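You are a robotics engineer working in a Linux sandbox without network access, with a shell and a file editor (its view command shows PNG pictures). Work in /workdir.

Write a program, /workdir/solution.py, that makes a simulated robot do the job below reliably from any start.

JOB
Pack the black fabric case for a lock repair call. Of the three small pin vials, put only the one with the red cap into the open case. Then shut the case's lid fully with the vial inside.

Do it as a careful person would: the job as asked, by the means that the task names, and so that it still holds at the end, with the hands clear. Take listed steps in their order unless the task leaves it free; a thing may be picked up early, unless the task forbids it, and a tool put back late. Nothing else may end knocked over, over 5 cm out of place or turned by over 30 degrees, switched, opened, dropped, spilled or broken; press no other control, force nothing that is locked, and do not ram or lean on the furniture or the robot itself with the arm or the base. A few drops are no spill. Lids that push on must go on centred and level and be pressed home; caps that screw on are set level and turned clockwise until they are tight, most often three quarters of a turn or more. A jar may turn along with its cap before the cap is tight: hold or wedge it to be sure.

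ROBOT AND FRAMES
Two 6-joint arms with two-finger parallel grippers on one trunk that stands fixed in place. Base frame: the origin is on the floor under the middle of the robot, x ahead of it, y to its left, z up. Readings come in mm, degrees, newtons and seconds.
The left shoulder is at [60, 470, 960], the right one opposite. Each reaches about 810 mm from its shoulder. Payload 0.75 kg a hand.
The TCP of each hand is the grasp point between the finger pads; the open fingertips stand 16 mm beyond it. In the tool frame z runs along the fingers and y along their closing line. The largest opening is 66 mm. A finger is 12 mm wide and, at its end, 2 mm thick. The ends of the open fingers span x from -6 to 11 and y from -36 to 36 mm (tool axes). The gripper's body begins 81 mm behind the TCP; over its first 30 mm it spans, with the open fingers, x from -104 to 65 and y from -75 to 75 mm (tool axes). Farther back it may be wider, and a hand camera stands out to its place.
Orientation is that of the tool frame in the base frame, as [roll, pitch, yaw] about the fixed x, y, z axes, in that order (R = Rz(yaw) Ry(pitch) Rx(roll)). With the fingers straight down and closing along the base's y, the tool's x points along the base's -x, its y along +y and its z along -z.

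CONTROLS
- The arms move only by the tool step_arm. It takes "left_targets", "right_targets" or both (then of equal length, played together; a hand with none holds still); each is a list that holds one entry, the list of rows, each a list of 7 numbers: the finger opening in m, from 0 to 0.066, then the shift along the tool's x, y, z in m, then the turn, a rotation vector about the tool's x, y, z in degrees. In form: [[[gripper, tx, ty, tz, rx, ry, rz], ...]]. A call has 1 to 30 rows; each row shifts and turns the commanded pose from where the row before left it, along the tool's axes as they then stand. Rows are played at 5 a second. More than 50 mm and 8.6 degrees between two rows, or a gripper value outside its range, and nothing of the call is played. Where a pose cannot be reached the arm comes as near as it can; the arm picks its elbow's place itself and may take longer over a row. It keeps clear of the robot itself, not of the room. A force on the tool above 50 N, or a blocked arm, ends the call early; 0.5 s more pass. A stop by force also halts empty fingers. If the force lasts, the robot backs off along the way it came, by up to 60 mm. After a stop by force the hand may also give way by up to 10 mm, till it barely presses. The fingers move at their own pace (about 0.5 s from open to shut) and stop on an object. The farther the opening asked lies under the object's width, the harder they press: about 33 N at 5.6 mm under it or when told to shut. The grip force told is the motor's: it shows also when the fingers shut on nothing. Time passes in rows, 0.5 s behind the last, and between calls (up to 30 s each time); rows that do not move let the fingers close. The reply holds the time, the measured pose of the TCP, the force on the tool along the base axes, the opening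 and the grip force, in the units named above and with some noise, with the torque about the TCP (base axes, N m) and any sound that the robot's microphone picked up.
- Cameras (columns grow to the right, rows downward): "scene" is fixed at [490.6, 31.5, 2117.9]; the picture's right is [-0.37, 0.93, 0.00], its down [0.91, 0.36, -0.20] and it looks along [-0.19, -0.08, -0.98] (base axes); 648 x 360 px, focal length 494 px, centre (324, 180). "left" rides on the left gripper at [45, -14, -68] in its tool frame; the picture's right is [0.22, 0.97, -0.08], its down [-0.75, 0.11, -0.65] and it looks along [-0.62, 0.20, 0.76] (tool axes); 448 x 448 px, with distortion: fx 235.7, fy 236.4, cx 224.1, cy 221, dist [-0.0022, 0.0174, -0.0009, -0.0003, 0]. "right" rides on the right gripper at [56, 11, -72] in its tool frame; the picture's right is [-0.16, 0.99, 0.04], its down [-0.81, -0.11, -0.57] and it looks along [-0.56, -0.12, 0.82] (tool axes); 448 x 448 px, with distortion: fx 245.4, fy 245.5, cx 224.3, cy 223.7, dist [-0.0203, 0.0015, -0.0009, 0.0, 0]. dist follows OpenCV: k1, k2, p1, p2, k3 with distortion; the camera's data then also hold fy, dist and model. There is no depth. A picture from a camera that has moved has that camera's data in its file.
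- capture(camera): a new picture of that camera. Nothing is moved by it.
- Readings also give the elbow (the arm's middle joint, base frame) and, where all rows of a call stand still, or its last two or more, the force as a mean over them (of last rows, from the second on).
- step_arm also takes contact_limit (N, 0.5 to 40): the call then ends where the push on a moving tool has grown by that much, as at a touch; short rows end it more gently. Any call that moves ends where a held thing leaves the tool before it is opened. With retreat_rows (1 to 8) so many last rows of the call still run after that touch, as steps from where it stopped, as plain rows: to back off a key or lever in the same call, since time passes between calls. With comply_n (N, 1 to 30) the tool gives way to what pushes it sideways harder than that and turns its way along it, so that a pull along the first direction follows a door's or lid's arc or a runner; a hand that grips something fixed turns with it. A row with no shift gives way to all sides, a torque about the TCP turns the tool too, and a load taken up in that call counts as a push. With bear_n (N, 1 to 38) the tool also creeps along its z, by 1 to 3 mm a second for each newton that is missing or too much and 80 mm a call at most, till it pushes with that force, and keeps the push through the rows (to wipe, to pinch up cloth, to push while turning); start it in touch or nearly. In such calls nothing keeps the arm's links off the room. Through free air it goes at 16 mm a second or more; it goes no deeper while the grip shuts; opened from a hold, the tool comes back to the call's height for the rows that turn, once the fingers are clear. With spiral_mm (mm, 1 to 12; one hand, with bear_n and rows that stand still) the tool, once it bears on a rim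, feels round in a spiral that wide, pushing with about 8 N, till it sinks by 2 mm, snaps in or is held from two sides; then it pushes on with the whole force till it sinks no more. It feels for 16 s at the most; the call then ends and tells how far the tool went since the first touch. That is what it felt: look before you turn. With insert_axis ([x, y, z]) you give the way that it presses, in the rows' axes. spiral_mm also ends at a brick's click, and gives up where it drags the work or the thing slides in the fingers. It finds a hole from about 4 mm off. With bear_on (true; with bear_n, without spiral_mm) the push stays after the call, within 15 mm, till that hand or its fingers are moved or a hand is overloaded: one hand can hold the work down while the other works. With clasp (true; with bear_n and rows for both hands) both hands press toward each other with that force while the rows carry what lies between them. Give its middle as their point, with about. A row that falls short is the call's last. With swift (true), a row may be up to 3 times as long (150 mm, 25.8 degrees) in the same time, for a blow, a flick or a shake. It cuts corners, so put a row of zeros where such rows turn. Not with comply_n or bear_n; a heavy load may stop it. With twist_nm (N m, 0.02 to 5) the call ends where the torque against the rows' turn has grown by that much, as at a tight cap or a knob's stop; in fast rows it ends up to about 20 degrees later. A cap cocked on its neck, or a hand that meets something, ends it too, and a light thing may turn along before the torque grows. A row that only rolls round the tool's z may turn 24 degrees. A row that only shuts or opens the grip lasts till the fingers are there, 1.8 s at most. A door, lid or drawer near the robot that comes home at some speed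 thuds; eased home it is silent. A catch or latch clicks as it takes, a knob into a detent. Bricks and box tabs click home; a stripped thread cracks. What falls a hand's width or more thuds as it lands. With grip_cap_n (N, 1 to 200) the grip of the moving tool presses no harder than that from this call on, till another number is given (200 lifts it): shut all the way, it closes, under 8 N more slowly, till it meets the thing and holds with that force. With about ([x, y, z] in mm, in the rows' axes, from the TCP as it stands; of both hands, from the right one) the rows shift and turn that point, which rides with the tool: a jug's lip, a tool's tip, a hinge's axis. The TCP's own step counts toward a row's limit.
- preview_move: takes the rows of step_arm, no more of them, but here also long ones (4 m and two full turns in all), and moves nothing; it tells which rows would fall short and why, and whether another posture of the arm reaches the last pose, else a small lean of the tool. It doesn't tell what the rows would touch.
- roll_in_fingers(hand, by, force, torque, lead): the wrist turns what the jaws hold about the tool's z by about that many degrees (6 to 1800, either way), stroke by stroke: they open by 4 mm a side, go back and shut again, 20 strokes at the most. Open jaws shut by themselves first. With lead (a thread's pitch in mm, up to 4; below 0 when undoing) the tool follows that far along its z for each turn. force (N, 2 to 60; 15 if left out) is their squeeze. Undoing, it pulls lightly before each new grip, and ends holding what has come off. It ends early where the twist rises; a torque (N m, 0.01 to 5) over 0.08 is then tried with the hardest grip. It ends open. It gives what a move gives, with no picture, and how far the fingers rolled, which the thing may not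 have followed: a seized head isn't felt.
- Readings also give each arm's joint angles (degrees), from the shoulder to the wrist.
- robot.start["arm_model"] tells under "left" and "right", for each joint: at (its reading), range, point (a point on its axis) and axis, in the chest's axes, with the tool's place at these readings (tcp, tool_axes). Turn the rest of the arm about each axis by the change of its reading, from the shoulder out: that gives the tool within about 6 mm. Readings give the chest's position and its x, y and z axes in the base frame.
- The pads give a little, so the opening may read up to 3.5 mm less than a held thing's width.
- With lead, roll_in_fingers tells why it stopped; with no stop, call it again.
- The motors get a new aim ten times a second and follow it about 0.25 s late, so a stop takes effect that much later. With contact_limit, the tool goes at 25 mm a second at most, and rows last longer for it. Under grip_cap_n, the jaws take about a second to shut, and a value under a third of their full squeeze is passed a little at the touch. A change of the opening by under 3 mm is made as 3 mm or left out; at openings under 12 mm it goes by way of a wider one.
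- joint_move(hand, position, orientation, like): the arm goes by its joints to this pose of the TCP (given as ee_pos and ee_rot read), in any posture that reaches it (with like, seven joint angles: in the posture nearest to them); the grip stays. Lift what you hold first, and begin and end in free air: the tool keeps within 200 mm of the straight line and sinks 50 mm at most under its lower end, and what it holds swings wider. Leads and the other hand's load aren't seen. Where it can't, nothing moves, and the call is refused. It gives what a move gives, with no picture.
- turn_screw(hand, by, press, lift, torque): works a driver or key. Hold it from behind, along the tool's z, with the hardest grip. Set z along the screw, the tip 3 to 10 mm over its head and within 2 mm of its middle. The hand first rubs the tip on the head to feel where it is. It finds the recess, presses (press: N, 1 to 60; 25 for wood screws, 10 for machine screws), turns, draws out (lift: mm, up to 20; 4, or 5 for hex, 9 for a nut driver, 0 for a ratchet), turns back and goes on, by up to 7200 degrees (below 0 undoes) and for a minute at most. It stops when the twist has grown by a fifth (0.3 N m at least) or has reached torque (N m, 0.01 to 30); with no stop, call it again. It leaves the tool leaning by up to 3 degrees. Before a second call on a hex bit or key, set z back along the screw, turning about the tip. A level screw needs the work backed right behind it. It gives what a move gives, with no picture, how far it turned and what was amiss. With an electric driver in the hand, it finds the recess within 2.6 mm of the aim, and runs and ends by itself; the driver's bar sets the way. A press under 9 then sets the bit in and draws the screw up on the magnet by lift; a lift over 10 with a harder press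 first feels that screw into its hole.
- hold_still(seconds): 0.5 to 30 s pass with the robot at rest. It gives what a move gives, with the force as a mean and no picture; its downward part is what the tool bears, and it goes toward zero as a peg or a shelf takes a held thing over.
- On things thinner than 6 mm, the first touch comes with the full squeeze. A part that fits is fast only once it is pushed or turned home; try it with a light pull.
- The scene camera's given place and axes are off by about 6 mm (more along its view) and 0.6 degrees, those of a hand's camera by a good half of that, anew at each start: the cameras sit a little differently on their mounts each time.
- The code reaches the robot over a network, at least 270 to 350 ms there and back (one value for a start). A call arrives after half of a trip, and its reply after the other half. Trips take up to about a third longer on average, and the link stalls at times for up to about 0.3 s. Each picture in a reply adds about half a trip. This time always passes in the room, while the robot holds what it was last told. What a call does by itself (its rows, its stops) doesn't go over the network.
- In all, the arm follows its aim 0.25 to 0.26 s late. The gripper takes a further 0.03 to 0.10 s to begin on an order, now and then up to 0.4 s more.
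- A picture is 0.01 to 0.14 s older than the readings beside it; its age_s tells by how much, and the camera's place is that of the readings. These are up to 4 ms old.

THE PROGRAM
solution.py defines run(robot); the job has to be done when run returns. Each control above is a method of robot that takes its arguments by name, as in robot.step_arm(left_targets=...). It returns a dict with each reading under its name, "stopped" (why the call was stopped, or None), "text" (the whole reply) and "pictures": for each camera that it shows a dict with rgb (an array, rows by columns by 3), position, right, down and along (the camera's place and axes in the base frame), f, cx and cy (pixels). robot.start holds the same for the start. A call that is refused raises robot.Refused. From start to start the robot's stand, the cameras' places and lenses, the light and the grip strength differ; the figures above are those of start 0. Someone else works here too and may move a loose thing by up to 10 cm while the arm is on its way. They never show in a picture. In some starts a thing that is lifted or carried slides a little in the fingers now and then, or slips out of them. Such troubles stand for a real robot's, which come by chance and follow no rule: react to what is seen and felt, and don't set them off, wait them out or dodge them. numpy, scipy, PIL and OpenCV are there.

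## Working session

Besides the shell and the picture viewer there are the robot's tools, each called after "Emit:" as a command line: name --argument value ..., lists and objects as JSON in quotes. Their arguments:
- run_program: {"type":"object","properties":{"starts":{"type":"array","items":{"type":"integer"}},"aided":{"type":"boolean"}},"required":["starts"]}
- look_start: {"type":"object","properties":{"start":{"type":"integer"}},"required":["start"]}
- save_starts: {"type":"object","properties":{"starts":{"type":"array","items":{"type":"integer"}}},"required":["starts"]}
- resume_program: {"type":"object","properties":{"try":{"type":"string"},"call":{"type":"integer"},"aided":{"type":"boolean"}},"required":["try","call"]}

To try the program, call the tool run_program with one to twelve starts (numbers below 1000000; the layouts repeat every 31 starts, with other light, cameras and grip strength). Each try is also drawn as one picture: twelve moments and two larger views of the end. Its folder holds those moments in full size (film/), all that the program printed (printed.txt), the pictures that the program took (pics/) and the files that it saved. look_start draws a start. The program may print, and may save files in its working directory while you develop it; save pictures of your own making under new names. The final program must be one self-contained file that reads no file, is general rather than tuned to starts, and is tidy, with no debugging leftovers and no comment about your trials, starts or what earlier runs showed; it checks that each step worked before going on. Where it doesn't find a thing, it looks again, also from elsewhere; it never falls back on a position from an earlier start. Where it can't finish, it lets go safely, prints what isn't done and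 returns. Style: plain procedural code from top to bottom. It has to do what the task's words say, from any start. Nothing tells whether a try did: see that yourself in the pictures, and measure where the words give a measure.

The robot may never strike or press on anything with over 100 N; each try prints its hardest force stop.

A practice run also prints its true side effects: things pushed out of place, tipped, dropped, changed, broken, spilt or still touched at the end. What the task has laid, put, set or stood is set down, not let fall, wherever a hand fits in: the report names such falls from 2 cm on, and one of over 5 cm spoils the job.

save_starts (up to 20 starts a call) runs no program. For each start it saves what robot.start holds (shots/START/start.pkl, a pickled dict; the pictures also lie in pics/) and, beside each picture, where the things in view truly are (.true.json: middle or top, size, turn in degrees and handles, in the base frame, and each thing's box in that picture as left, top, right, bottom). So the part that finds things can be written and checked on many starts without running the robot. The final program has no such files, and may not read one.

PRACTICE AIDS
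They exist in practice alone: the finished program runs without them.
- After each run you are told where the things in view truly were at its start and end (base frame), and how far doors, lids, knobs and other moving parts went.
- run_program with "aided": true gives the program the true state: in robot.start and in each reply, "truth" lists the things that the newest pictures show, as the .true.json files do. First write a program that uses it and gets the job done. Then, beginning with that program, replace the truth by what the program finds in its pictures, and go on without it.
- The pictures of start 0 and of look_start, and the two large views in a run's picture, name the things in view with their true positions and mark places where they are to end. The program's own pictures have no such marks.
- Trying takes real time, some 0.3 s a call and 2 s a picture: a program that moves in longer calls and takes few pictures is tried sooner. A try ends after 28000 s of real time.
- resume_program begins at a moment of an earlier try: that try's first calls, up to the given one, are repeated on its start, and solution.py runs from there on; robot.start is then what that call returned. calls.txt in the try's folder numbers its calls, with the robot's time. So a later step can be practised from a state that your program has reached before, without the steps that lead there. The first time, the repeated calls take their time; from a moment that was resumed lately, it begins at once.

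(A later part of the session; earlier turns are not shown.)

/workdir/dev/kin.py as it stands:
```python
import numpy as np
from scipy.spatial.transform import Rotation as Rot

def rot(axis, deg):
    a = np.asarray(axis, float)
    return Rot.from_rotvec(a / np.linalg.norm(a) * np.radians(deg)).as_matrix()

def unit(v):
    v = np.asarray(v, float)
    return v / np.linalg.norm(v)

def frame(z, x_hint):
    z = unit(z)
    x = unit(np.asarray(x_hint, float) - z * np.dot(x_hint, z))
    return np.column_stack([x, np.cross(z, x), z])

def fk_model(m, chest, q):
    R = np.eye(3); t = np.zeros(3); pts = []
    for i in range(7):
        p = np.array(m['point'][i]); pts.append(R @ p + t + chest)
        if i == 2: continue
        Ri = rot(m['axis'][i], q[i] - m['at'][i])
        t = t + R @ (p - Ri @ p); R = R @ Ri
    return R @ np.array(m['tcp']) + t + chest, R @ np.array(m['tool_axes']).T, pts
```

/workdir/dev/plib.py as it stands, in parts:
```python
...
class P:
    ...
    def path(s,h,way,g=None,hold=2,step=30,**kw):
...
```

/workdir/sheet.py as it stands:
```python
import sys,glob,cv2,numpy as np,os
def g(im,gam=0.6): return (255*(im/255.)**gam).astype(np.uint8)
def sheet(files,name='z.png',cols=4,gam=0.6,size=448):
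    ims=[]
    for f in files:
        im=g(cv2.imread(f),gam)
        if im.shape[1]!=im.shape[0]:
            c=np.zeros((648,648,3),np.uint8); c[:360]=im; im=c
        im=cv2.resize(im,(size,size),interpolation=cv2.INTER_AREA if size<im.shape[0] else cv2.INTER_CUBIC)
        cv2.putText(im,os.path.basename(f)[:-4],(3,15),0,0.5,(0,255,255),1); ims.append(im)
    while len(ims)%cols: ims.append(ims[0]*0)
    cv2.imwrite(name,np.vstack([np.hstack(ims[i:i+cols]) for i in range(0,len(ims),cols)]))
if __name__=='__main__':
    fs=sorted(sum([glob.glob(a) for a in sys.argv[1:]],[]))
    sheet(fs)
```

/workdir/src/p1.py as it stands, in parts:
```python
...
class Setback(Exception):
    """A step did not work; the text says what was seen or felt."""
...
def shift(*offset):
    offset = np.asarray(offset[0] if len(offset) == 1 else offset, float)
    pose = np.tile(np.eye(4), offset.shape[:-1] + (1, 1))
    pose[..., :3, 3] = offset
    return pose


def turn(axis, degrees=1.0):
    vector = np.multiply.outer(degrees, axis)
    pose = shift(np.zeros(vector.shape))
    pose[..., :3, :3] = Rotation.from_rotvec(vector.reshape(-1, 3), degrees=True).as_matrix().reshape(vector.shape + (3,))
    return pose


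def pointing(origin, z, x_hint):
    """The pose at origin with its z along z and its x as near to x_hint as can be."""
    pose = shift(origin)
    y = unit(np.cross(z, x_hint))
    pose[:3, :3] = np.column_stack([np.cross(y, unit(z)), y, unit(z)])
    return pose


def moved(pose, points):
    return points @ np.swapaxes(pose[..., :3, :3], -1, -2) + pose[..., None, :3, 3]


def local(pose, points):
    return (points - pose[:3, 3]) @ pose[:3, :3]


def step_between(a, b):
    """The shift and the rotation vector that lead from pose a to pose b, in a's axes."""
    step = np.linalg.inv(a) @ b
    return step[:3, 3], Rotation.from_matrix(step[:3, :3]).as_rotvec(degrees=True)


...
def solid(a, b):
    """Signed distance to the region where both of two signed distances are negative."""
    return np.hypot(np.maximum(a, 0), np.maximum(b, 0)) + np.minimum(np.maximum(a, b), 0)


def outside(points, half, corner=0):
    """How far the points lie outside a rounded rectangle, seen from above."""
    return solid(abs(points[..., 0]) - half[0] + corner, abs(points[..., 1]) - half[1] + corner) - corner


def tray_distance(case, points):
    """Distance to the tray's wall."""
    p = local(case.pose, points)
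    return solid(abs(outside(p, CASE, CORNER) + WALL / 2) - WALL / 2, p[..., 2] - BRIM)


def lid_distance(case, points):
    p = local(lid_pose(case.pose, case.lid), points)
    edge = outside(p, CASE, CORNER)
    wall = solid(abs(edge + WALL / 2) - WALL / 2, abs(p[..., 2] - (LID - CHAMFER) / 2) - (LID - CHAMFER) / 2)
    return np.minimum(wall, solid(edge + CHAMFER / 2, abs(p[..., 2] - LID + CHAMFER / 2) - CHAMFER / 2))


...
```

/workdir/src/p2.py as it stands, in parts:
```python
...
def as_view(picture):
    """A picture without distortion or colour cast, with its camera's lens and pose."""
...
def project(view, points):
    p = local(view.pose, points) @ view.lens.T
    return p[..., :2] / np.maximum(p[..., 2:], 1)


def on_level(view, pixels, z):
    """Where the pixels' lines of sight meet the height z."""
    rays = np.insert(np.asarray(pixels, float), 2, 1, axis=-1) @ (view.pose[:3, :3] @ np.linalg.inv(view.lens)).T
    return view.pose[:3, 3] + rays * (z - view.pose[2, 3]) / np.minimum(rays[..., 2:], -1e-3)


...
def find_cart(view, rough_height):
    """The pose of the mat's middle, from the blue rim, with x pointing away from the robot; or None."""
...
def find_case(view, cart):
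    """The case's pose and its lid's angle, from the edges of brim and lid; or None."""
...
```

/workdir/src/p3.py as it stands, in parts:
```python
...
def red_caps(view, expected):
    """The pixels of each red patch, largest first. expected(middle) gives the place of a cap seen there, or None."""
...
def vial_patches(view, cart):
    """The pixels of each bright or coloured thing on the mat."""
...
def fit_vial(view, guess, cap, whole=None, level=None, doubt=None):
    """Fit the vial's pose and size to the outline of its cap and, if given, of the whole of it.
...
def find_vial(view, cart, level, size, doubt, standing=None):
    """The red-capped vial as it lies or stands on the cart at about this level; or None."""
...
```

```bash
cd /workdir; cat > src/p4.py <<'E'
# ---------------------------------------------------------------- planning

# Joints are kept as: swing, rise of the upper arm, rise of the forearm, roll, bend and spin of the wrist.
TOOL_ON_WRIST = pointing([0, 0, 0], X, -Z)
SIDE_ON = pointing([0, 0, 0], -X, Z)    # a tool that points at the z axis and closes across it
BOTH_WAYS = turn(Z, [0, 180])

# The hand as balls (x, y, z, radius) in the tool frame; a finger's y counts from its pad.
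FINGER_BALLS = np.array([[2, 2, 12, 4], [2, 4, 2, 6.5], [2, 7, -12, 9], [1, 11, -30, 13], [0, 15, -50, 17], [0, 19, -72, 21]])
BODY_BALLS = np.array([[0, -52, -98, 24], [0, -18, -98, 27], [0, 18, -98, 27], [0, 52, -98, 24], [-82, 0, -105, 30],
                       [-42, 0, -118, 20], [0, 0, -140, 36], [0, 0, -175, 34], [0, 0, -205, 34]])
FINGERS = 2 * len(FINGER_BALLS)


def combined(*choices):
    """Every product of one pose from each of the choices."""
    poses = np.eye(4)
    for choice in choices:
        poses = poses.reshape(-1, 1, 4, 4) @ choice.reshape(1, -1, 4, 4)
    return poses.reshape(-1, 4, 4)


def arm_frames(arm, joints):
    """The poses of elbow, wrist and tool."""
    swing, upper, fore, roll, bend, spin = np.moveaxis(joints, -1, 0)
    elbow = shift(arm.shoulder) @ turn(Z, swing) @ turn(Y, -upper) @ shift(arm.upper * X)
    wrist = elbow @ turn(Y, upper - fore) @ shift(arm.fore * X)
    return elbow, wrist, wrist @ turn(X, roll) @ turn(Y, bend) @ turn(X, spin) @ shift(arm.hand * X) @ TOOL_ON_WRIST


def joints_for(arm, poses):
    """The joints that reach the poses with the elbow up; a pose out of reach gives a straight arm."""
    x, y, z = np.moveaxis(poses[..., :3, 3] - arm.hand * poses[..., :3, 2] - arm.shoulder, -1, 0)
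    span, rise = np.sqrt(x * x + y * y + z * z), np.arctan2(z, np.hypot(x, y))
    upper, fore = (np.degrees(rise + sign * np.arccos(np.clip((a * a + span * span - b * b) / (2 * a * span), -1, 1)))
                   for sign, a, b in ((1, arm.upper, arm.fore), (-1, arm.fore, arm.upper)))
    swing = np.degrees(np.arctan2(y, x))
    m = turn(Y, fore) @ turn(Z, -swing) @ poses @ TOOL_ON_WRIST.T
    wrist = np.degrees([np.arctan2(m[..., 1, 0], -m[..., 2, 0]), np.arccos(np.clip(m[..., 0, 0], -1, 1)),
                        np.arctan2(m[..., 0, 1], m[..., 0, 2])])
    return np.stack([swing, upper, fore, *wrist], axis=-1)


def slack(joints):
    """How many degrees the joints are from a limit, a straight arm or a straight wrist."""
    swing, upper, fore, roll, bend, spin = np.moveaxis(joints, -1, 0)
    return np.min([135 - abs(swing), upper - 12, 170 - upper, upper - fore - 22, 158 - upper + fore,
                   170 - abs(roll), bend - 12, 124 - bend, 173 - abs(spin)], axis=0)


def hand_balls(arm, opening):
    finger = FINGER_BALLS + [0, opening / 2, 0, 0]
    camera = [*(arm.camera[:3, 3] - 10 * arm.camera[:3, 2]), 20]
    return np.vstack([finger, finger * [1, -1, 1, 1], BODY_BALLS, camera])


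def arm_balls(arm, joints, opening):
    """The middles and radii of balls that cover the hand, fingers first, and the arm."""
    elbow, wrist, tool = arm_frames(arm, joints)
    hand = hand_balls(arm, opening)
    links = moved(wrist, np.outer([-0.17, -0.35, -0.55, -0.8], arm.fore * X)), moved(elbow, np.outer([0, -0.3], arm.upper * X))
    return np.concatenate([moved(tool, hand[:, :3]), *links], axis=-2), np.append(hand[:, 3], [32, 32, 32, 35, 45, 40])


def ball_gaps(middles, radii, others, other_radii):
    """From each ball to the nearest of the others."""
    squares = (middles ** 2).sum(axis=-1)[..., None] + (others ** 2).sum(axis=-1) - 2 * middles @ others.T
    return (np.sqrt(np.maximum(squares, 0)) - other_radii).min(axis=-1) - radii


def clearance(job, arm, joints, opening, at_work=False, lid=True, partner=True):
    """The least gap between the arm and what is round it.

    Fingers at work are guided by sight and touch: they may meet the mat and come nearer to things.
    """
    middles, radii = arm_balls(arm, joints, opening)
    finger = at_work * (np.arange(len(radii)) < FINGERS)
    on_cart = local(job.cart, middles)
    rim = solid(abs(outside(on_cart, MAT) - RIM_WIDTH / 2) - RIM_WIDTH / 2, on_cart[..., 2] - RIM_HEIGHT)
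    beyond = MAT[0] + 40 - on_cart[..., 0] + 1000 * (abs(on_cart[..., 1]) > 2 * MAT[1])
    gaps = [on_cart[..., 2] + 15 + 100 * finger, rim + 10, beyond, tray_distance(job.case, middles)]
    if lid:
        gaps.append(lid_distance(job.case, middles))
    if len(job.others):
        gaps.append(ball_gaps(middles, 0, job.others, 22))
    if partner:
        other = other_arm(job, arm)
        gaps.append(ball_gaps(middles, 0, *arm_balls(other, joints_for(other, other.pose), other.opening)))
    return (np.min(gaps, axis=0) - radii + 10 * finger).min(axis=-1)


def other_arm(job, arm):
    return job.arms[arm is job.arms[0]]


def rate(job, arm, courses, opening, **options):
    """For courses of poses (course, step, 4, 4): the least slack and the least gap along each."""
    joints = joints_for(arm, courses)
    ease = slack(joints).min(axis=-1) - 1000 * (abs(np.diff(joints, axis=-2)).max(axis=(-1, -2), initial=0) > 150)
    gap = np.full(len(courses), -1000.0)
    if (ease > 0).any():
        gap[ease > 0] = clearance(job, arm, joints[ease > 0], opening, at_work=True, **options).min(axis=-1)
    return ease, gap


def tilt_of(poses):
    """How far the tool leans from pointing straight down."""
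    return np.degrees(np.arccos(np.clip(-poses[..., 2, 2], -1, 1)))


def turning(arm, poses):
    """How far the wrist has to turn from where it is."""
    return abs(joints_for(arm, poses) - joints_for(arm, arm.pose))[..., 3:].sum(axis=-1)


def way_to(job, arm, goal):
    """Tool poses along a way through free air to goal; a held vial stays over the cart."""
    ends = joints_for(arm, np.array([arm.pose, goal]))
    at_ends = clearance(job, arm, ends, arm.opening)
    shares = np.array([np.interp(np.linspace(0, 3, 31), range(4), corner) for corner in np.eye(4)]).T

    def judge(vias):
        joints = shares @ np.concatenate([np.broadcast_to(ends[:1], vias[:, :1].shape), vias, np.broadcast_to(ends[1:], vias[:, :1].shape)], axis=1)
        tools = arm_frames(arm, joints)[2]
        places = tools[..., :3, 3]
        wanted = np.min([gap + 0.25 * np.linalg.norm(places - places[:, [end]], axis=-1) for gap, end in zip(at_ends, (0, -1))], axis=0)
        gaps = clearance(job, arm, joints, arm.opening)
        short = np.maximum(np.minimum(wanted, 55) - gaps, 0) + 2 * np.maximum(min(8, *slack(ends)) - slack(joints), 0)
        if job.holder is arm:
            short += 0.3 * np.maximum(outside(local(job.cart, places), MAT) + 50, 0)
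        length = np.linalg.norm(np.diff(places, axis=1), axis=-1).sum(axis=1) + abs(np.diff(joints, axis=1)).sum(axis=(1, 2))
        return short.max(axis=1) + short.mean(axis=1) + 0.02 * length, gaps.min(axis=1), tools

    middle, scatter = np.linspace(*ends, 4)[1:3], np.tile([15.0, 20, 25, 12, 15, 12], (2, 1))
    best, chance = middle, np.random.default_rng(0)
    for _ in range(6):
        vias = np.concatenate([best[None], middle + scatter * chance.normal(size=(120, 2, 6))])
        cost, gaps, tools = judge(vias)
        order = np.argsort(cost)
        best, middle, scatter = vias[order[0]], vias[order[:12]].mean(axis=0), 0.3 * scatter + 0.6 * vias[order[:12]].std(axis=0)
    if gaps[order[0]] < min(8, *at_ends) - 4:
        raise Setback(f"the {arm.side} arm has no clear way")
    return tools[order[0]]


def grips_across(rounds, leans, offsets):
    """Tool poses in the vial's frame that close across it, leaning toward the cap and set off along it."""
    return combined(turn(Z, rounds), shift(np.outer(offsets, Z)), turn(Y, np.negative(leans)), SIDE_ON, BOTH_WAYS, shift(-6 * Z))


def grips_by_ends(rounds):
    return combined(turn(Z, rounds), SIDE_ON, turn(Z, [90, -90]), shift(-6 * Z))


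def is_standing(vial):
    return abs(vial.pose[2, 2]) > 0.7


def resting_pose(vial, like=X):
    """The vial's pose set level: x is up if it lies, and toward like if it stands."""
    if is_standing(vial):
        return pointing(vial.pose[:3, 3], Z, like)
    return pointing(vial.pose[:3, 3], vial.pose[:3, 2] * [1, 1, 0], Z)


def plan_pick(job):
    """The arm, its grip in the vial's frame and a pose from which it comes in."""
    vial, leans = job.vial, np.arange(-40, 41, 10)
    if is_standing(vial):
        grips = grips_across(np.arange(0, 360, 15), [50, 60, 70, 80], [vial.length / 2 - 10])
    else:
        grips = np.vstack([grips_by_ends(leans), grips_across([0], leans, [0])])
    asides = np.vstack([[0, 0, 0], 25 * RING[::3]])
    grips, asides = np.repeat(grips, len(asides), axis=0), np.tile(asides, (len(grips), 1))
    held = resting_pose(vial) @ grips
    lowest = shift(np.outer(job.cart[2, 3] + FINGERTIP - held[:, 2, 3], Z)) @ held
    courses = np.stack([shift(asides) @ held @ shift(-75 * Z), held @ shift(-35 * Z), lowest], axis=1)
    plans = []
    for arm in job.arms:
        ease, gap = rate(job, arm, courses, OPEN)
        sight = -(held @ arm.camera)[:, 2, 2]
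        worth = (np.minimum(gap, 35) + 0.7 * np.minimum(ease, 20) + 20 * np.minimum(sight, 0.7) - 0.1 * tilt_of(held)
                 + 15 * (abs(grips[:, 2, 1]) > 0.9) - 0.02 * turning(arm, held) - 0.05 * np.linalg.norm(asides, axis=1))
        k = worth.argmax()
        plans.append(SimpleNamespace(arm=arm, grip=grips[k], start=courses[k, 0], gap=gap[k], worth=worth[k], ease=ease[k]))
    plan = max(plans, key=lambda plan: plan.worth)
    if plan.gap < 0:
        raise Setback("neither hand can get at the vial")
    return plan


def plan_set_down(job, arm, spots):
    """The best pose in which the arm rests its vial on one of the spots, with the gap round it on the way down."""
    vial, rounds = job.vial, np.arange(0, 360, 15)
    rests = np.vstack([combined(shift(vial.width / 2 * Z), turn(Z, rounds), turn(Y, 90), turn(Z, rounds)),
                       combined(shift(vial.length / 2 * Z), turn(Z, rounds))]) @ job.grip
    tips = moved(rests, np.array([[x, y, FINGERTIP] for x in (-3, 7) for y in (-arm.width / 2 - 2, arm.width / 2 + 2)]))
    fall = np.maximum(-tips[..., 2].min(axis=1), 0)
    keep = (tilt_of(rests) < 55) & (fall < 9)
    poses, fall = combined(shift(spots), shift(np.outer(fall[keep], Z)) @ rests[keep]), np.tile(fall[keep], len(spots))
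    if not len(poses):
        return None
    ease, gap = rate(job, arm, shift(np.outer([75, 35, 0], Z)) @ poses[:, None], min(arm.width + 16, OPEN))
    worth = np.minimum(gap, 45) + 0.5 * np.minimum(ease, 20) - fall - 0.1 * tilt_of(poses) - 0.02 * turning(arm, poses)
    k = worth.argmax()
    return SimpleNamespace(pose=poses[k], gap=gap[k], ease=ease[k]) if gap[k] > 0 else None


def tray_spots(job):
    return moved(job.case.pose, np.array([[x, y, FLOOR] for x in (-75, -40, 0) for y in (-35, -10, 15)]))


def plan_hand_over(job, giver, taker):
    """The giver's pose above the case, and the taker's grip in the vial's frame."""
    rounds = np.arange(0, 360, 15)
    across = grips_across(rounds, [-40, -20, 0, 20, 40], np.array([-1, 0, 1]) * (job.vial.length / 2 - 11))
    grips = np.vstack([across, grips_by_ends(rounds)])
    giving = hand_balls(giver, giver.width)
    gaps = []
    for opening, back in ((OPEN, 35), (OPEN, 0), (job.vial.width, 0)):
        taking = hand_balls(taker, opening)
        gap = ball_gaps(moved(grips @ shift(-back * Z), taking[:, :3]), taking[:, 3], moved(job.grip, giving[:, :3]), giving[:, 3])
        gaps.append(np.minimum(gap[:, :FINGERS].min(axis=1), gap[:, FINGERS:].min(axis=1) - 20))
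    merit = 2 * np.minimum(np.min(gaps, axis=0), 13) - 0.3 * abs((grips @ shift(6 * Z))[:, 2, 3]) - 3 * abs(grips[:, 2, 2])
    chosen = np.argsort(-merit)[:48]
    grips, merit = grips[chosen], merit[chosen]

    spots = moved(job.case.pose, np.array([[x, y, z] for x in (-90, -20) for y in (30, 110) for z in (300, 350)]))
    heading = np.degrees(np.arctan2(*(spots[0] - giver.shoulder)[1::-1]))
    offers = combined(shift(spots), turn(Z, heading + np.arange(-45, 46, 15)), turn(Y, [0, 20, 40]), TOOL_ON_WRIST, turn(Z, np.arange(0, 360, 30)))
    ease, gap = rate(job, giver, offers[:, None] @ shift(np.outer([0, -70], Z)), OPEN)
    value = np.minimum(gap, 50) + 0.7 * np.minimum(ease, 20) - 0.03 * turning(giver, offers) - 0.05 * offers[:, 2, 3]
    chosen = np.argsort(-value)[:500]
    offers, value = offers[chosen], value[chosen] - 1000 * (gap[chosen] < 15)

    takes = combined(offers @ np.linalg.inv(job.grip), grips)
    worth = np.add.outer(value, merit).ravel() + 0.7 * np.minimum(slack(joints_for(taker, takes)), 20) - 0.03 * turning(taker, takes)
    chosen = np.argsort(-worth)[:1500]
    ease, gap = rate(job, taker, takes[chosen, None] @ shift(np.outer([0, -35, -75], Z)), OPEN, partner=False)
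    k = (worth[chosen] + np.minimum(gap, 50) + 0.5 * np.minimum(ease, 15)).argmax()
    offer, grip = divmod(chosen[k], len(grips))
    if gap[k] < 15 or value[offer] < -500:
        raise Setback("the hands cannot meet above the case")
    return SimpleNamespace(offer=offers[offer], grip=grips[grip], merit=merit[grip], gap=gap[k], ease=ease[k])


E
cat > src/p5.py <<'E'
# ---------------------------------------------------------------- moving

def read(job, reply):
    for arm in job.arms:
        arm.pose = shift(reply[arm.side + "_ee_pos"])
        arm.pose[:3, :3] = Rotation.from_euler("xyz", reply[arm.side + "_ee_rot"], degrees=True).as_matrix()
        arm.width = reply[arm.side + "_grip_width"]
    job.clicked |= any("click" in line for line in reply["text"].splitlines() if line.startswith("heard"))


def look(job, camera):
    return as_view(job.robot.capture(camera=camera)["pictures"][camera])


def follow(job, arm, poses, pace=25, **options):
    """Lead the arm's aim through the poses, at most pace mm a row; gives why it stopped early, or None."""
    aims = [arm.aim]
    for pose in poses:
        start, (offset, twist) = aims[-1], step_between(aims[-1], pose)
        count = int(max(np.linalg.norm(offset) / pace, np.linalg.norm(twist) / 7)) + 1
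        aims += [start @ shift(offset * k / count) @ turn(twist * k / count) for k in range(1, count + 1)]
    aims += [aims[-1]] * 2
    for first in range(0, len(aims) - 1, 30):
        part = aims[first:first + 31]
        rows = [[arm.opening / 1000, *(offset / 1000).tolist(), *twist.tolist()] for offset, twist in map(step_between, part, part[1:])]
        reply = job.robot.step_arm(**{arm.side + "_targets": [rows]}, **options)
        read(job, reply)
        arm.aim = part[-1]
        if reply["stopped"]:
            arm.aim = min(part, key=lambda aim: sum(np.linalg.norm(v) for v in step_between(aim, arm.pose)))
            way = part[-1][:3, 3] - part[0][:3, 3]
            arm.aim = shift(way * (way @ (arm.pose - arm.aim)[:3, 3]) / (way @ way + 1e-9)) @ arm.aim
            return reply["stopped"]
    return None


def move(job, arm, poses, pace=25):
    """Move through free air, and check that the arm got there with what it held."""
    stopped = follow(job, arm, poses, pace)
    if job.holder is arm and arm.width < 10:
        job.holder = None
        raise Setback("the vial slipped out of the fingers")
    offset, twist = step_between(arm.aim, arm.pose)
    if np.linalg.norm(offset) > 50 or np.linalg.norm(twist) > 12:
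        arm.aim = arm.pose
        raise Setback(f"the {arm.side} arm fell short of its aim")
    if stopped:
        raise Setback(f"the {arm.side} arm {stopped}")


def travel(job, arm, goal):
    move(job, arm, way_to(job, arm, goal)[1:], pace=35)


def settle(job, arm, goal, within=2.5):
    """Bring the measured pose to goal, which is near: the soft joints come to rest off their aim."""
    for attempt in range(6):
        error = goal[:3, 3] - arm.pose[:3, 3]
        twist = step_between(arm.pose, goal)[1]
        twist *= np.linalg.norm(twist) > 3
        if np.linalg.norm(error) < within and not twist.any():
            return
        move(job, arm, [shift(error) @ arm.aim @ turn(twist)], pace=10)


def set_fingers(job, arm, opening):
    arm.opening = opening
    follow(job, arm, [arm.aim])


def feel_down(job, arm, lowest, force=5):
    """Go down until the tool rests on something; False if it gets to the height lowest without that."""
    stop = np.inf
    for _ in range(6):
        if not follow(job, arm, [shift((lowest - arm.aim[2, 3]) * Z) @ arm.aim], pace=4, contact_limit=force):
            return False
        if stop - arm.pose[2, 3] < 2:
            return True
        stop = arm.pose[2, 3]
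    return False


def park(job, arm):
    if np.linalg.norm((arm.pose - arm.home)[:3, 3]) > 40:
        travel(job, arm, arm.home)


E
cat > src/p6.py <<'E'
# ---------------------------------------------------------------- the job

def set_up(robot):
    chest = pointing(robot.start["chest position"], *np.array(robot.start["chest axes"], float)[[2, 0]])
    job = SimpleNamespace(robot=robot, arms=[], holder=None, clicked=False, cart=None, case=None, vial=None, others=[],
                          size=SimpleNamespace(width=VIAL_WIDTH, length=VIAL_LENGTH))
    for side in SIDES:
        model = robot.start["arm_model"][side]
        shoulder, elbow, wrist, tool = moved(chest, np.array([model["point"][k] for k in (1, 3, 5)] + [model["tcp"]]))
        upper, fore, hand = np.linalg.norm([elbow - shoulder, wrist - elbow, tool - wrist], axis=1)
        job.arms.append(SimpleNamespace(side=side, shoulder=shoulder, upper=upper, fore=fore, hand=hand, opening=OPEN))
    read(job, robot.start)
    for arm in job.arms:
        arm.home = arm.aim = arm.pose
        arm.camera = np.linalg.inv(arm.pose) @ as_view(robot.start["pictures"][arm.side]).pose
    return job


def doubts(width=1.5, length=2.5, direction=40, level=12):
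    return SimpleNamespace(width=width, length=length, direction=direction, level=level)


def survey(job):
    view = look(job, "scene")
    if job.cart is None:
        job.cart = find_cart(view, job.arms[0].shoulder[2])
    job.case = find_case(view, job.cart)
    job.vial = find_vial(view, job.cart, job.cart[2, 3], job.size, doubts())
    places = [on_level(view, patch.mean(axis=0), job.cart[2, 3] + 15) for patch in vial_patches(view, job.cart)]
    job.others = np.array([p for p in places if job.vial is None or np.linalg.norm(p - job.vial.pose[:3, 3]) > 30])


def sight_vial(job, arm, level, doubt):
    vial = find_vial(look(job, arm.side), job.cart, level, job.size, doubt, is_standing(job.vial))
    if vial is None:
        raise Setback("the hand's camera doesn't show the vial")
    return vial


def pick(job):
    plan = plan_pick(job)
    arm, level = plan.arm, job.cart[2, 3]
    set_fingers(job, arm, OPEN)
    travel(job, arm, plan.start)
    vial = sight_vial(job, arm, level, doubts())
    if np.linalg.norm((vial.pose - job.vial.pose)[:2, 3]) > 45:
        raise Setback("the vial is no longer where it was")
    settle(job, arm, resting_pose(vial) @ plan.grip @ shift(-38 * Z), within=4)
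    vial = sight_vial(job, arm, level, doubts())
    grasp = resting_pose(vial) @ plan.grip
    settle(job, arm, shift(18 * Z) @ grasp, within=4)
    bottom = vial.pose[2, 3] - (vial.length if is_standing(vial) else vial.width) / 2
    if not feel_down(job, arm, bottom + FINGERTIP - 30):
        raise Setback("the fingers did not find the mat")
    level = moved(arm.pose, np.array([[-2, 0, FINGERTIP], [6, 0, FINGERTIP]]))[:, 2].min() - 1
    vial = sight_vial(job, arm, level, doubts(level=1.5))
    job.size = vial
    for _ in range(2):
        grasp = shift(1.5 * Z) @ resting_pose(vial) @ plan.grip
        if np.linalg.norm((grasp - arm.pose)[:3, 3]) < 3.5:
            break
        settle(job, arm, grasp)
        vial = sight_vial(job, arm, level, doubts(level=1.5))
    job.vial, job.grip = vial, plan.grip
    set_fingers(job, arm, 0)
    if abs(arm.width - (vial.length if abs(plan.grip[2, 1]) > 0.9 else vial.width)) > 8:
        raise Setback("the fingers missed the vial")
    job.holder = arm
    move(job, arm, [shift(15 * Z) @ arm.aim, shift((plan.start - grasp)[:3, 3]) @ arm.aim], pace=12)


def sight_held_vial(job, taker, guess):
    view = look(job, taker.side)
    head = guess.pose[:3, 3] + guess.pose[:3, 2] * (guess.length - CAP_HEIGHT * guess.width) / 2
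    reach = 50 * view.lens[0, 0] / local(view.pose, head)[2]
    caps = red_caps(view, lambda pixel: head if np.linalg.norm(pixel - project(view, head)) < reach else None)
    if not caps:
        raise Setback("the other hand's camera doesn't show the red cap")
    vial = fit_vial(view, guess, caps[0], doubt=doubts(0.01, 0.01, 4))
    vial.cap, vial.whole = caps[0], None
    return vial


def hand_over(job):
    giver = job.holder
    taker = other_arm(job, giver)
    plan = plan_hand_over(job, giver, taker)
    travel(job, giver, plan.offer)
    vial = SimpleNamespace(pose=giver.pose @ np.linalg.inv(job.grip), width=job.vial.width, length=job.vial.length)
    set_fingers(job, taker, OPEN)
    travel(job, taker, vial.pose @ plan.grip @ shift(-75 * Z))
    for back in (40, 15, 0, 0):
        seen = sight_held_vial(job, taker, vial)
        vial.pose = shift((seen.pose - vial.pose)[:3, 3]) @ vial.pose
        settle(job, taker, vial.pose @ plan.grip @ shift(-back * Z), within=3)
    set_fingers(job, taker, 0)
    if taker.width < 12:
        raise Setback("the other hand missed the vial")
    job.holder, job.grip = taker, plan.grip
    set_fingers(job, giver, OPEN)
    move(job, giver, [giver.aim @ shift(-70 * Z)], pace=12)
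    park(job, giver)


def set_down(job, plan):
    arm = job.holder
    travel(job, arm, shift(75 * Z) @ plan.pose)
    settle(job, arm, shift(32 * Z) @ plan.pose, within=6)
    if not feel_down(job, arm, plan.pose[2, 3] - 45):
        raise Setback("the vial did not come to rest")
    job.holder = None
    set_fingers(job, arm, min(arm.width + 16, OPEN))
    move(job, arm, [shift(85 * Z) @ arm.aim], pace=12)
    park(job, arm)


def run(robot):
    job = set_up(robot)
    survey(job)
    pick(job)
    plan = plan_set_down(job, job.holder, tray_spots(job))
    if plan is None or plan.gap < 25:
        hand_over(job)
        plan = plan_set_down(job, job.holder, tray_spots(job))
    set_down(job, plan)
    survey(job)
E
cat > dev/t_plan.py <<'E'
import sys,time,pickle; sys.path.insert(0,'/workdir/dev')
import util as U
exec(''.join(open(f'/workdir/src/p{i}.py').read() for i in (1,2,3,4,5,6)))
class R:
    def capture(s,camera): return s.start
def mk(s):
    r=R(); r.start=pickle.load(open(f'/workdir/shots/{s}/start.pkl','rb')); job=set_up(r); survey(job); return job
def I(x): return np.round(x).astype(int).tolist()
def go(job,arm,goal):
    t=time.time(); w=way_to(job,arm,goal); g=clearance(job,arm,joints_for(arm,w),arm.opening); arm.pose=goal
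    return f'[{g[0]:.0f} {g.min():.0f} {g[-1]:.0f} L{np.linalg.norm(np.diff(w[:,:3,3],axis=0),axis=1).sum():.0f} {time.time()-t:.1f}s]'
if __name__=='__main__':
  for s in map(int,sys.argv[1:]) if sys.argv[1:] else range(31):
    job=mk(s); p=plan_pick(job); arm=p.arm; ends=abs(p.grip[2,1])>.9
    out=f'{s} {arm.side} ends={int(ends)} tilt {tilt_of(p.start):.0f} gap {p.gap:.0f} ease {p.ease:.0f} q{I(joints_for(arm,p.start))} '+go(job,arm,p.start)
    job.holder=arm; job.grip=p.grip; arm.width=job.vial.length if ends else 21; arm.opening=arm.width
    t=time.time(); d=plan_set_down(job,arm,tray_spots(job)); out+=f' direct {None if d is None else round(d.gap)} {time.time()-t:.1f}s'
    if d is None or d.gap<25:
        tk=other_arm(job,arm); t=time.time(); h=plan_hand_over(job,arm,tk); take=h.offer@np.linalg.inv(job.grip)@h.grip
        out+=f'\n   over {I(local(job.case.pose,h.offer[:3,3]))} merit {h.merit:.0f} gap {h.gap:.0f} V{np.degrees(np.arccos(np.clip(h.offer[:3,2]@take[:3,2],-1,1))):.0f} {I(joints_for(arm,h.offer))} {I(joints_for(tk,take))} {time.time()-t:.1f}s '+go(job,arm,h.offer)+go(job,tk,take@shift(-75*Z))
        tk.pose=take; arm.pose=h.offer@shift(-70*Z); job.holder=tk; job.grip=h.grip; tk.width=tk.opening=20; out+=go(job,arm,arm.home); arm=tk
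        d=plan_set_down(job,arm,tray_spots(job))
    out+=f'\n   down {I(local(job.case.pose,d.pose[:3,3]))} tilt {tilt_of(d.pose):.0f} gap {d.gap:.0f} {I(joints_for(arm,d.pose))} '+go(job,arm,shift(75*Z)@d.pose)
    print(out,flush=True)
E
python3 dev/t_plan.py 0 1 2 3 12 14 15 18 20 25
```

```text
0 left ends=1 tilt 10 gap 34 ease 19 q[-41, 54, 8, -7, 105, -44] [182 36 36 L348 0.4s] direct None 0.0s
   over [-90, 110, 300] merit 26 gap 78 V170 [-59, 69, 17, -8, 37, -22] [33, 57, 1, 101, 87, 29] 0.1s [36 36 57 L391 0.4s][182 66 66 L383 0.4s][53 53 182 L477 0.4s]
   down [-40, 15, 29] tilt 0 gap 47 [45, 56, -4, 0, 86, 30] [78 67 77 L232 0.4s]
1 left ends=1 tilt 10 gap 35 ease 23 q[-22, 67, 2, -4, 101, -21] [175 39 39 L223 0.4s] direct 35 0.0s
   down [-78, 15, 29] tilt 25 gap 35 [-67, 52, -5, 24, 76, 109] [39 39 62 L723 0.4s]
2 left ends=1 tilt 10 gap 49 ease 26 q[-28, 53, 6, 4, 86, -26] [200 49 49 L340 0.4s] direct 7 0.0s
   over [-90, 30, 300] merit 25 gap 73 V115 [-61, 53, 8, 81, 43, 42] [31, 42, -2, 119, 72, 64] 0.1s [49 49 53 L552 0.4s][200 69 69 L436 0.4s][47 47 200 L505 0.4s]
   down [-76, -13, 32] tilt 30 gap 25 [40, 49, -7, 12, 55, 66] [120 67 67 L208 0.4s]
3 left ends=0 tilt 20 gap 45 ease 26 q[-27, 58, 7, -20, 98, -90] [191 45 45 L318 0.4s] direct None 0.0s
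   over [-90, 110, 300] merit 20 gap 91 V95 [-40, 64, 17, -54, 60, 25] [72, 61, 14, -68, 65, -20] 0.1s [45 45 51 L352 0.4s][191 58 58 L466 0.4s][69 69 191 L424 0.4s]
   down [-49, -6, 31] tilt 15 gap 47 [43, 54, -5, 5, 70, 72] [92 68 87 L222 0.4s]
12 left ends=1 tilt 0 gap 33 ease 28 q[-24, 57, 6, 0, 96, -26] [196 36 36 L288 0.4s] direct 22 0.0s
   over [-90, 30, 300] merit 26 gap 151 V105 [-52, 68, 15, 0, 35, 60] [46, 66, 16, 26, 42, 2] 0.1s [36 36 56 L488 0.4s][196 59 59 L438 0.4s][46 46 196 L448 0.4s]
   down [-76, 12, 32] tilt 30 gap 25 [48, 50, -7, 7, 54, 75] [146 67 67 L196 0.4s]
14 left ends=1 tilt 10 gap 52 ease 21 q[-31, 51, 8, 5, 89, -28] [203 67 67 L358 0.4s] direct None 0.0s
   over [-90, 110, 300] merit 25 gap 57 V148 [-46, 62, 16, -11, 37, -18] [34, 44, -4, 123, 65, 29] 0.1s [67 46 46 L373 0.4s][203 59 59 L453 0.4s][51 51 203 L451 0.4s]
   down [-2, -11, 32] tilt 25 gap 40 [38, 43, -2, -8, 65, 58] [59 59 82 L263 0.4s]
15 left ends=0 tilt 10 gap 39 ease 20 q[-33, 69, 6, -5, 87, -153] [183 39 39 L292 0.4s] direct None 0.0s
   over [-90, 110, 300] merit 19 gap 90 V110 [-42, 74, 15, -39, 45, 11] [55, 64, 19, -4, 41, -64] 0.1s [39 39 59 L369 0.4s][183 65 65 L464 0.4s][75 70 183 L402 0.4s]
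   down [-86, 12, 32] tilt 25 gap 36 [49, 56, -7, 1, 58, 36] [90 66 66 L205 0.4s]
18 right ends=1 tilt 30 gap 37 ease 39 q[16, 61, -1, -25, 73, -121] [63 42 42 L419 0.4s] direct 49 0.1s
   down [-40, -10, 30] tilt 0 gap 49 [-31, 74, -11, 0, 79, -121] [42 42 76 L810 0.4s]
20 left ends=1 tilt 30 gap 33 ease 16 q[-20, 51, 6, -9, 68, 18] [169 45 45 L391 0.4s] direct 31 0.0s
   down [-78, -10, 28] tilt 30 gap 31 [-55, 45, 0, 6, 61, 168] [45 45 72 L796 0.4s]
25 left ends=0 tilt 20 gap 50 ease 22 q[-35, 56, 12, -13, 87, -141] [171 54 54 L375 0.4s] direct None 0.0s
   over [-90, 110, 300] merit 20 gap 94 V109 [-54, 59, 24, -8, 44, -22] [41, 72, 21, 26, 52, -104] 0.1s [54 54 61 L347 0.4s][171 65 65 L389 0.4s][74 70 171 L489 0.4s]
   down [-10, 8, 31] tilt 20 gap 46 [39, 58, -5, -3, 65, 9] [88 74 84 L222 0.4s]
```

```bash
cd /workdir; cat > dev/footer.py <<'E'


# ---- development logging
import pickle as _pk, traceback as _tb
_L=[]; _D={'depth':0,'truth':None,'n':0,'t':0}
def _p(*a): _L.append('%3d %5.1f '%(_D['n'],_D['t'])+'  '*_D['depth']+' '.join(str(x) for x in a))
def _I(x,k=0): return np.round(x,k).tolist() if k else np.round(x).astype(int).tolist()
def _wrap(name,after=None,before=True):
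    if name not in globals(): return
    f=globals()[name]
    def g(*a,**k):
        if before: _p('>',name,*[x.side for x in a if hasattr(x,'side')])
        _D['depth']+=1
        try: r=f(*a,**k)
        except Setback as e:
            if not hasattr(e,'seen'): e.seen=1; _p('SETBACK',e)
            raise
        finally: _D['depth']-=1
        if after:
            try: _p(' ',name,after(r,*a,**k))
            except Exception as e: _p('logfail',name,repr(e))
        return r
    globals()[name]=g
def _tv(v):
    t=[x for x in _D['truth'] or [] if x['name']=='pin vial']
    if not t: return ''
    x=min(t,key=lambda x:np.linalg.norm(x['centre']-v.pose[:3,3]))
    return f"true {x['centre']} {x['size'][1:]} tilt {x['tilt']}"
def _sv(v,job,arm,*a,**k):
    return f"{_I(v.pose[:3,3])} in tool {_I(local(arm.pose,v.pose[:3,3]),1)} axis {_I(v.pose[:3,2]@arm.pose[:3,:3],2)} size {v.width:.1f} {v.length:.1f} misfit {v.misfit:.1f} {_tv(v)}"
def _case(job):
    c=job.case
    return 'no case' if c is None else f"case {_I(c.pose[:3,3])} {np.degrees(np.arctan2(c.pose[1,0],c.pose[0,0])):.0f} lid {c.lid:.0f} fit {getattr(c,'fit',0):.2f} "+str([(x['pivot'],x['now']) for x in _D['truth'] or [] if 'pivot' in x])
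_wrap('follow',lambda r,job,arm,*a,**k:f"{arm.side} at {_I(arm.pose[:3,3],1)} lag {_I((arm.pose-arm.aim)[:3,3],1)} {_I(step_between(arm.aim,arm.pose)[1],1)} w {arm.width} {(r or '')[:70]} {_D.pop('heard','')}",False)
_wrap('settle',lambda r,job,arm,goal,**k:f"err {_I((arm.pose-goal)[:3,3],1)}",False)
for _n in ('sight_vial','sight_held_vial'): _wrap(_n,_sv,False)
_wrap('survey',lambda r,job,*a,**k:_case(job)+(' no vial' if job.vial is None else f" vial {_I(job.vial.pose[:3,3])} {_I(job.vial.pose[:3,2],2)} {_tv(job.vial)}")+f' others {_I(job.others)}',False)
for _n in ('plan_pick','plan_set_down','plan_hand_over','plan_lid_grip','plan_press'):
    _wrap(_n,lambda r,*a,**k:None if r is None else {k:(v.side if hasattr(v,'side') else _I(v[:3,3]) if np.ndim(v)==2 else round(float(v),1)) for k,v in vars(r).items() if np.ndim(v) in (0,2)},False)
for _n in ('pick','hand_over','set_down','park','swing_lid','press_lid','recover','feel_down','search','shut_lid','pack_vial'): _wrap(_n)
_wrap('sight_lid',lambda r,job,arm,*a,**k:_D.pop('lid',''),False)
_wrap('look_at_case',lambda r,job,*a,**k:_case(job),False)
class _R:
    def __init__(s,r): s.r=r; s.start=r.start; s.Refused=r.Refused
    def __getattr__(s,n):
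        def call(**k):
            x=getattr(s.r,n)(**k); _D['n']+=1; _D['t']=x.get('time_s',_D['t'])
            if x.get('truth'): _D['truth']=x['truth']
            h=[l for l in x['text'].split('\n') if not l.startswith(('left','right','chest','time','stopped in'))]
            if h and n!='capture': _D['heard']=_D.get('heard','')+' | '.join(h)[:200]
            return x
        return call
_run=run
def run(robot):
    try: _run(_R(robot))
    except Exception as e:
        _p(_tb.format_exc()); print('EXC',repr(e))
    open('dbg.txt','w').write('\n'.join(_L)+'\n')
E
cat > build.sh <<'E'
#!/bin/bash
cd /workdir
cat src/p[1-9].py > solution.py
[ "$1" = dev ] && cat dev/footer.py >> solution.py
python3 -c "import ast;ast.parse(open('solution.py').read())"
E
chmod +x build.sh; ./build.sh dev
```

```text
(no output)
```

Emit:
run_program --starts '[0]' --aided true

```text
start 0: the program ran to its end; ended at 102 s after 46 calls; force stops 0; side effects: none; picture: runs/007_start0/film.png
truly, at the start (base frame, mm): pin vial middle [392.0, 142.0, 974.0], turned -1.0 degrees; programmer case top [437.0, -148.0, 976.0], turned -1.0 degrees; programmer case lid middle [440.0, 8.0, 1090.0], turned to 110.0 degrees (shut 0.0, open 110.0); pin vial middle [454.0, 231.0, 974.0], turned -1.0 degrees; programmer case middle [437.0, -148.0, 985.0], turned -1.0 degrees; pin vial middle [512.0, 140.0, 974.0], turned -1.0 degrees
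truly, at the end (base frame, mm): pin vial middle [397.0, -157.0, 986.0], turned 105.0 degrees; programmer case top [436.0, -142.0, 976.0], turned -1.0 degrees; programmer case lid middle [439.0, 13.0, 1090.0], turned to 110.0 degrees (shut 0.0, open 110.0); pin vial middle [454.0, 231.0, 974.0], turned -1.0 degrees; programmer case middle [436.0, -142.0, 985.0], turned -1.0 degrees; pin vial middle [512.0, 140.0, 974.0], turned -1.0 degrees
truly, parts that move: programmer case lid turns from 0 (shut) to 110 (open) degrees: 110 at the start, 110 to 110 on the way, 110 at the end; top tool cabinet drawer slides from 0 (shut) to 375 (open) mm: 0 at the start, 0 to 0 on the way, 0 at the end; second tool cabinet drawer slides from 0 (shut) to 375 (open) mm: 0 at the start, 0 to 0 on the way, 0 at the end; third tool cabinet drawer slides from 0 (shut) to 375 (open) mm: 0 at the start, 0 to 0 on the way, 0 at the end; fourth tool cabinet drawer slides from 0 (shut) to 375 (open) mm: 0 at the start, 0 to 0 on the way, 0 at the end
```

```bash
cd /workdir; cat runs/007_start0/dbg.txt; python3 sheet.py 'runs/007_start0/pics/0[0-9][0-9]_[lr]*.png'
```

```text
  1   0.0   survey case [431, -151, 966] -2 lid 111 fit 1.06 [([439.0, -50.0, 1007.0], 110.0)] vial [388, 139, 975] [-0.01, 1.0, -0.01] true [392.0, 142.0, 974.0] [22.0, 39.0] tilt 90 others [[450, 222, 981], [507, 138, 981]]
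  1   0.0 > pick
  1   0.0     plan_pick {'arm': 'left', 'grip': [6, 0, 0], 'start': [405, 157, 1056], 'gap': 31.1, 'worth': 71.4, 'ease': 26.2}
  2   2.5     follow left at [300.3, 470.4, 1157.4] lag [-0.0, -0.1, 0.0] [0.0, -0.0, -0.1] w 66.0  
  4  11.0     follow left at [404.5, 158.2, 1054.9] lag [-0.8, 1.5, -1.0] [-0.9, 0.4, 0.2] w 66.0  
  5  11.0     sight_vial [395, 147, 965] in tool [8.5, -12.8, 89.6] axis [-0.01, 1.0, -0.02] size 21.9 40.7 misfit 5.6 true [392.0, 142.0, 974.0] [22.0, 39.0] tilt 90
  6  13.9       follow left at [398.7, 146.3, 1011.5] lag [2.5, 1.0, 1.3] [-0.5, -0.1, 0.2] w 66.0  
  7  15.3       follow left at [395.4, 145.9, 1004.9] lag [2.5, 0.1, -2.9] [-0.9, 0.3, 0.2] w 66.0  
  8  16.8       follow left at [395.1, 146.2, 1004.9] lag [2.2, -0.4, -7.1] [-1.0, 0.4, 0.2] w 66.0  
  9  18.3       follow left at [394.1, 147.0, 1006.3] lag [0.9, -0.2, -10.0] [-1.3, 0.6, 0.2] w 66.0  
  9  18.3     settle err [-1.3, 0.2, -2.8]
 10  18.3     sight_vial [395, 145, 967] in tool [-1.2, -3.0, 39.1] axis [0.0, 1.0, -0.06] size 22.1 41.3 misfit 7.1 true [392.0, 142.0, 974.0] [22.0, 39.0] tilt 90
 11  20.5       follow left at [395.8, 145.0, 1001.3] lag [1.9, -0.1, 0.3] [-0.7, -0.0, 0.2] w 66.0  
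 12  22.2       follow left at [395.1, 144.6, 992.1] lag [2.1, -0.4, 1.3] [-0.6, -0.1, 0.2] w 66.0  
 12  22.2     settle err [0.2, -0.3, 1.0]
 12  22.2   > feel_down left
 13  23.6       follow left at [394.0, 145.7, 987.6] lag [1.0, 0.7, 0.0] [-0.8, 0.2, 0.2] w 66.0 stopped in row 3 (left hand): the force on the tool changed by as much 
 14  25.2       follow left at [393.6, 145.9, 986.1] lag [0.6, 0.9, -0.0] [-0.9, 0.2, 0.2] w 66.0 stopped in row 4 (left hand): the force on the tool changed by as much 
 15  25.2     sight_vial [389, 143, 977] in tool [4.2, -3.5, 9.0] axis [-0.0, 1.0, -0.07] size 19.8 37.1 misfit 12.7 true [392.0, 142.0, 974.0] [22.0, 39.0] tilt 90
 16  27.3       follow left at [390.0, 142.2, 985.9] lag [1.2, 0.6, 1.4] [-0.9, 0.2, 0.2] w 66.0  
 16  27.3     settle err [0.6, -0.3, 1.4]
 17  27.3     sight_vial [389, 142, 978] in tool [1.1, -0.4, 7.8] axis [0.0, 1.0, -0.08] size 19.5 36.6 misfit 8.7 true [392.0, 142.0, 974.0] [22.0, 39.0] tilt 90
 18  29.6     follow left at [389.2, 142.5, 986.3] lag [0.4, 0.9, 1.8] [-1.0, 0.4, 0.2] w 37.7  
 19  32.2     follow left at [404.6, 155.3, 1059.5] lag [-0.6, -1.1, 4.7] [-0.5, -0.1, 0.1] w 37.7  
 19  32.2   plan_set_down {'pose': [353, -131, 992], 'gap': 4.5, 'ease': 3.4}
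 19  32.2 > hand_over
 19  32.2     plan_hand_over {'offer': [344, -38, 1266], 'grip': [-6, 0, 0], 'merit': 23.6, 'gap': 77.3, 'ease': 29.8}
 21  40.8     follow left at [343.0, -39.4, 1271.7] lag [-1.1, -1.3, 6.1] [-0.7, 0.3, 0.4] w 37.7  
 22  42.3     follow right at [300.7, -470.2, 1158.0] lag [0.0, -0.5, 0.0] [0.1, -0.0, 0.1] w 66.0  
 24  50.9     follow right at [378.9, -113.0, 1236.3] lag [0.2, -0.4, -4.8] [0.7, -0.7, 0.3] w 66.0  
 25  50.9     sight_held_vial [362, -65, 1295] in tool [14.3, 35.8, 68.0] axis [-1.0, -0.01, -0.05] size 19.5 36.6 misfit 4.7 true [351.0, -46.0, 1282.0] [22.0, 39.0] tilt 119
 26  53.7       follow right at [379.8, -103.7, 1279.1] lag [-0.4, -0.9, -4.7] [0.7, -0.7, 0.3] w 66.0  
 26  53.7     settle err [-0.6, -0.5, 0.1]
 27  53.7     sight_held_vial [360, -64, 1298] in tool [2.4, 2.0, 48.1] axis [-1.0, 0.01, -0.09] size 19.5 36.6 misfit 6.6 true [351.0, -46.0, 1282.0] [22.0, 39.0] tilt 119
 28  56.1       follow right at [369.4, -82.0, 1290.4] lag [0.8, -1.0, -4.9] [0.7, -0.7, 0.2] w 66.0  
 28  56.1     settle err [1.2, -0.1, -0.2]
 29  56.1     sight_held_vial [358, -58, 1297] in tool [-1.6, -1.9, 27.4] axis [-1.0, 0.02, -0.07] size 19.5 36.6 misfit 9.9 true [351.0, -46.0, 1282.0] [22.0, 39.0] tilt 119
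 30  58.5       follow right at [360.8, -62.1, 1294.2] lag [0.9, -0.2, -5.9] [0.6, -0.8, 0.3] w 66.0  
 30  58.5     settle err [0.1, 0.7, -1.0]
 31  58.5     sight_held_vial [357, -58, 1296] in tool [1.3, -0.8, 6.0] axis [-1.0, 0.03, -0.09] size 19.5 36.6 misfit 12.0 true [351.0, -46.0, 1282.0] [22.0, 39.0] tilt 119
 31  58.5     settle err [1.3, 0.6, 0.2]
 32  60.9     follow right at [361.0, -61.4, 1293.7] lag [1.1, 0.5, -6.4] [0.9, -0.8, 0.3] w 19.1  
 33  62.5     follow left at [343.1, -39.5, 1272.3] lag [-1.0, -1.4, 6.7] [-0.4, 0.2, 0.4] w 65.8  
 34  65.0     follow left at [319.6, 10.1, 1282.2] lag [3.9, -11.1, -7.4] [-0.9, 1.4, 0.5] w 65.8  
 34  65.0   > park left
 36  73.5       follow left at [299.2, 468.5, 1165.4] lag [-1.1, -2.0, 8.0] [-0.1, -0.6, -0.1] w 65.8  
 36  73.5   plan_set_down {'pose': [390, -160, 994], 'gap': 51.0, 'ease': 25.3}
 36  73.5 > set_down
 38  82.1     follow right at [392.4, -161.0, 1066.3] lag [1.9, -1.4, -2.3] [0.7, 0.0, 0.5] w 19.1  
 39  84.3       follow right at [391.3, -159.4, 1021.1] lag [2.8, -1.3, -6.8] [1.2, 0.9, 0.2] w 19.1  
 39  84.3     settle err [0.8, 0.2, -4.5]
 39  84.3   > feel_down right
 40  87.1       follow right at [391.1, -158.8, 994.9] lag [2.6, -0.7, -0.0] [1.0, 0.4, 0.2] w 19.1 stopped in row 9 (right hand): the force on the tool changed by as muc 
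 41  88.4       follow right at [390.8, -159.2, 995.0] lag [2.3, -1.1, 0.0] [1.0, 0.4, 0.2] w 19.1 stopped in row 2 (right hand): the force on the tool changed by as muc 
 42  90.0     follow right at [391.6, -160.3, 995.5] lag [3.1, -2.2, 0.5] [1.1, 0.4, 0.3] w 34.7  
 43  92.9     follow right at [390.4, -160.0, 1083.8] lag [1.9, -1.9, 3.8] [0.8, 0.1, 0.4] w 35.2  
 43  92.9   > park right
 45 101.4       follow right at [305.0, -469.3, 1161.5] lag [4.3, 0.4, 3.5] [0.1, 0.2, 0.1] w 35.2  
 46 101.4   survey case [430, -145, 966] -2 lid 111 fit 1.06 [([438.0, -44.0, 1007.0], 110.0)] vial [390, -161, 981] [0.96, 0.28, 0.03] true [397.0, -157.0, 986.0] [22.0, 39.0] tilt 90 others [[450, 222, 981], [507, 138, 981]]
```

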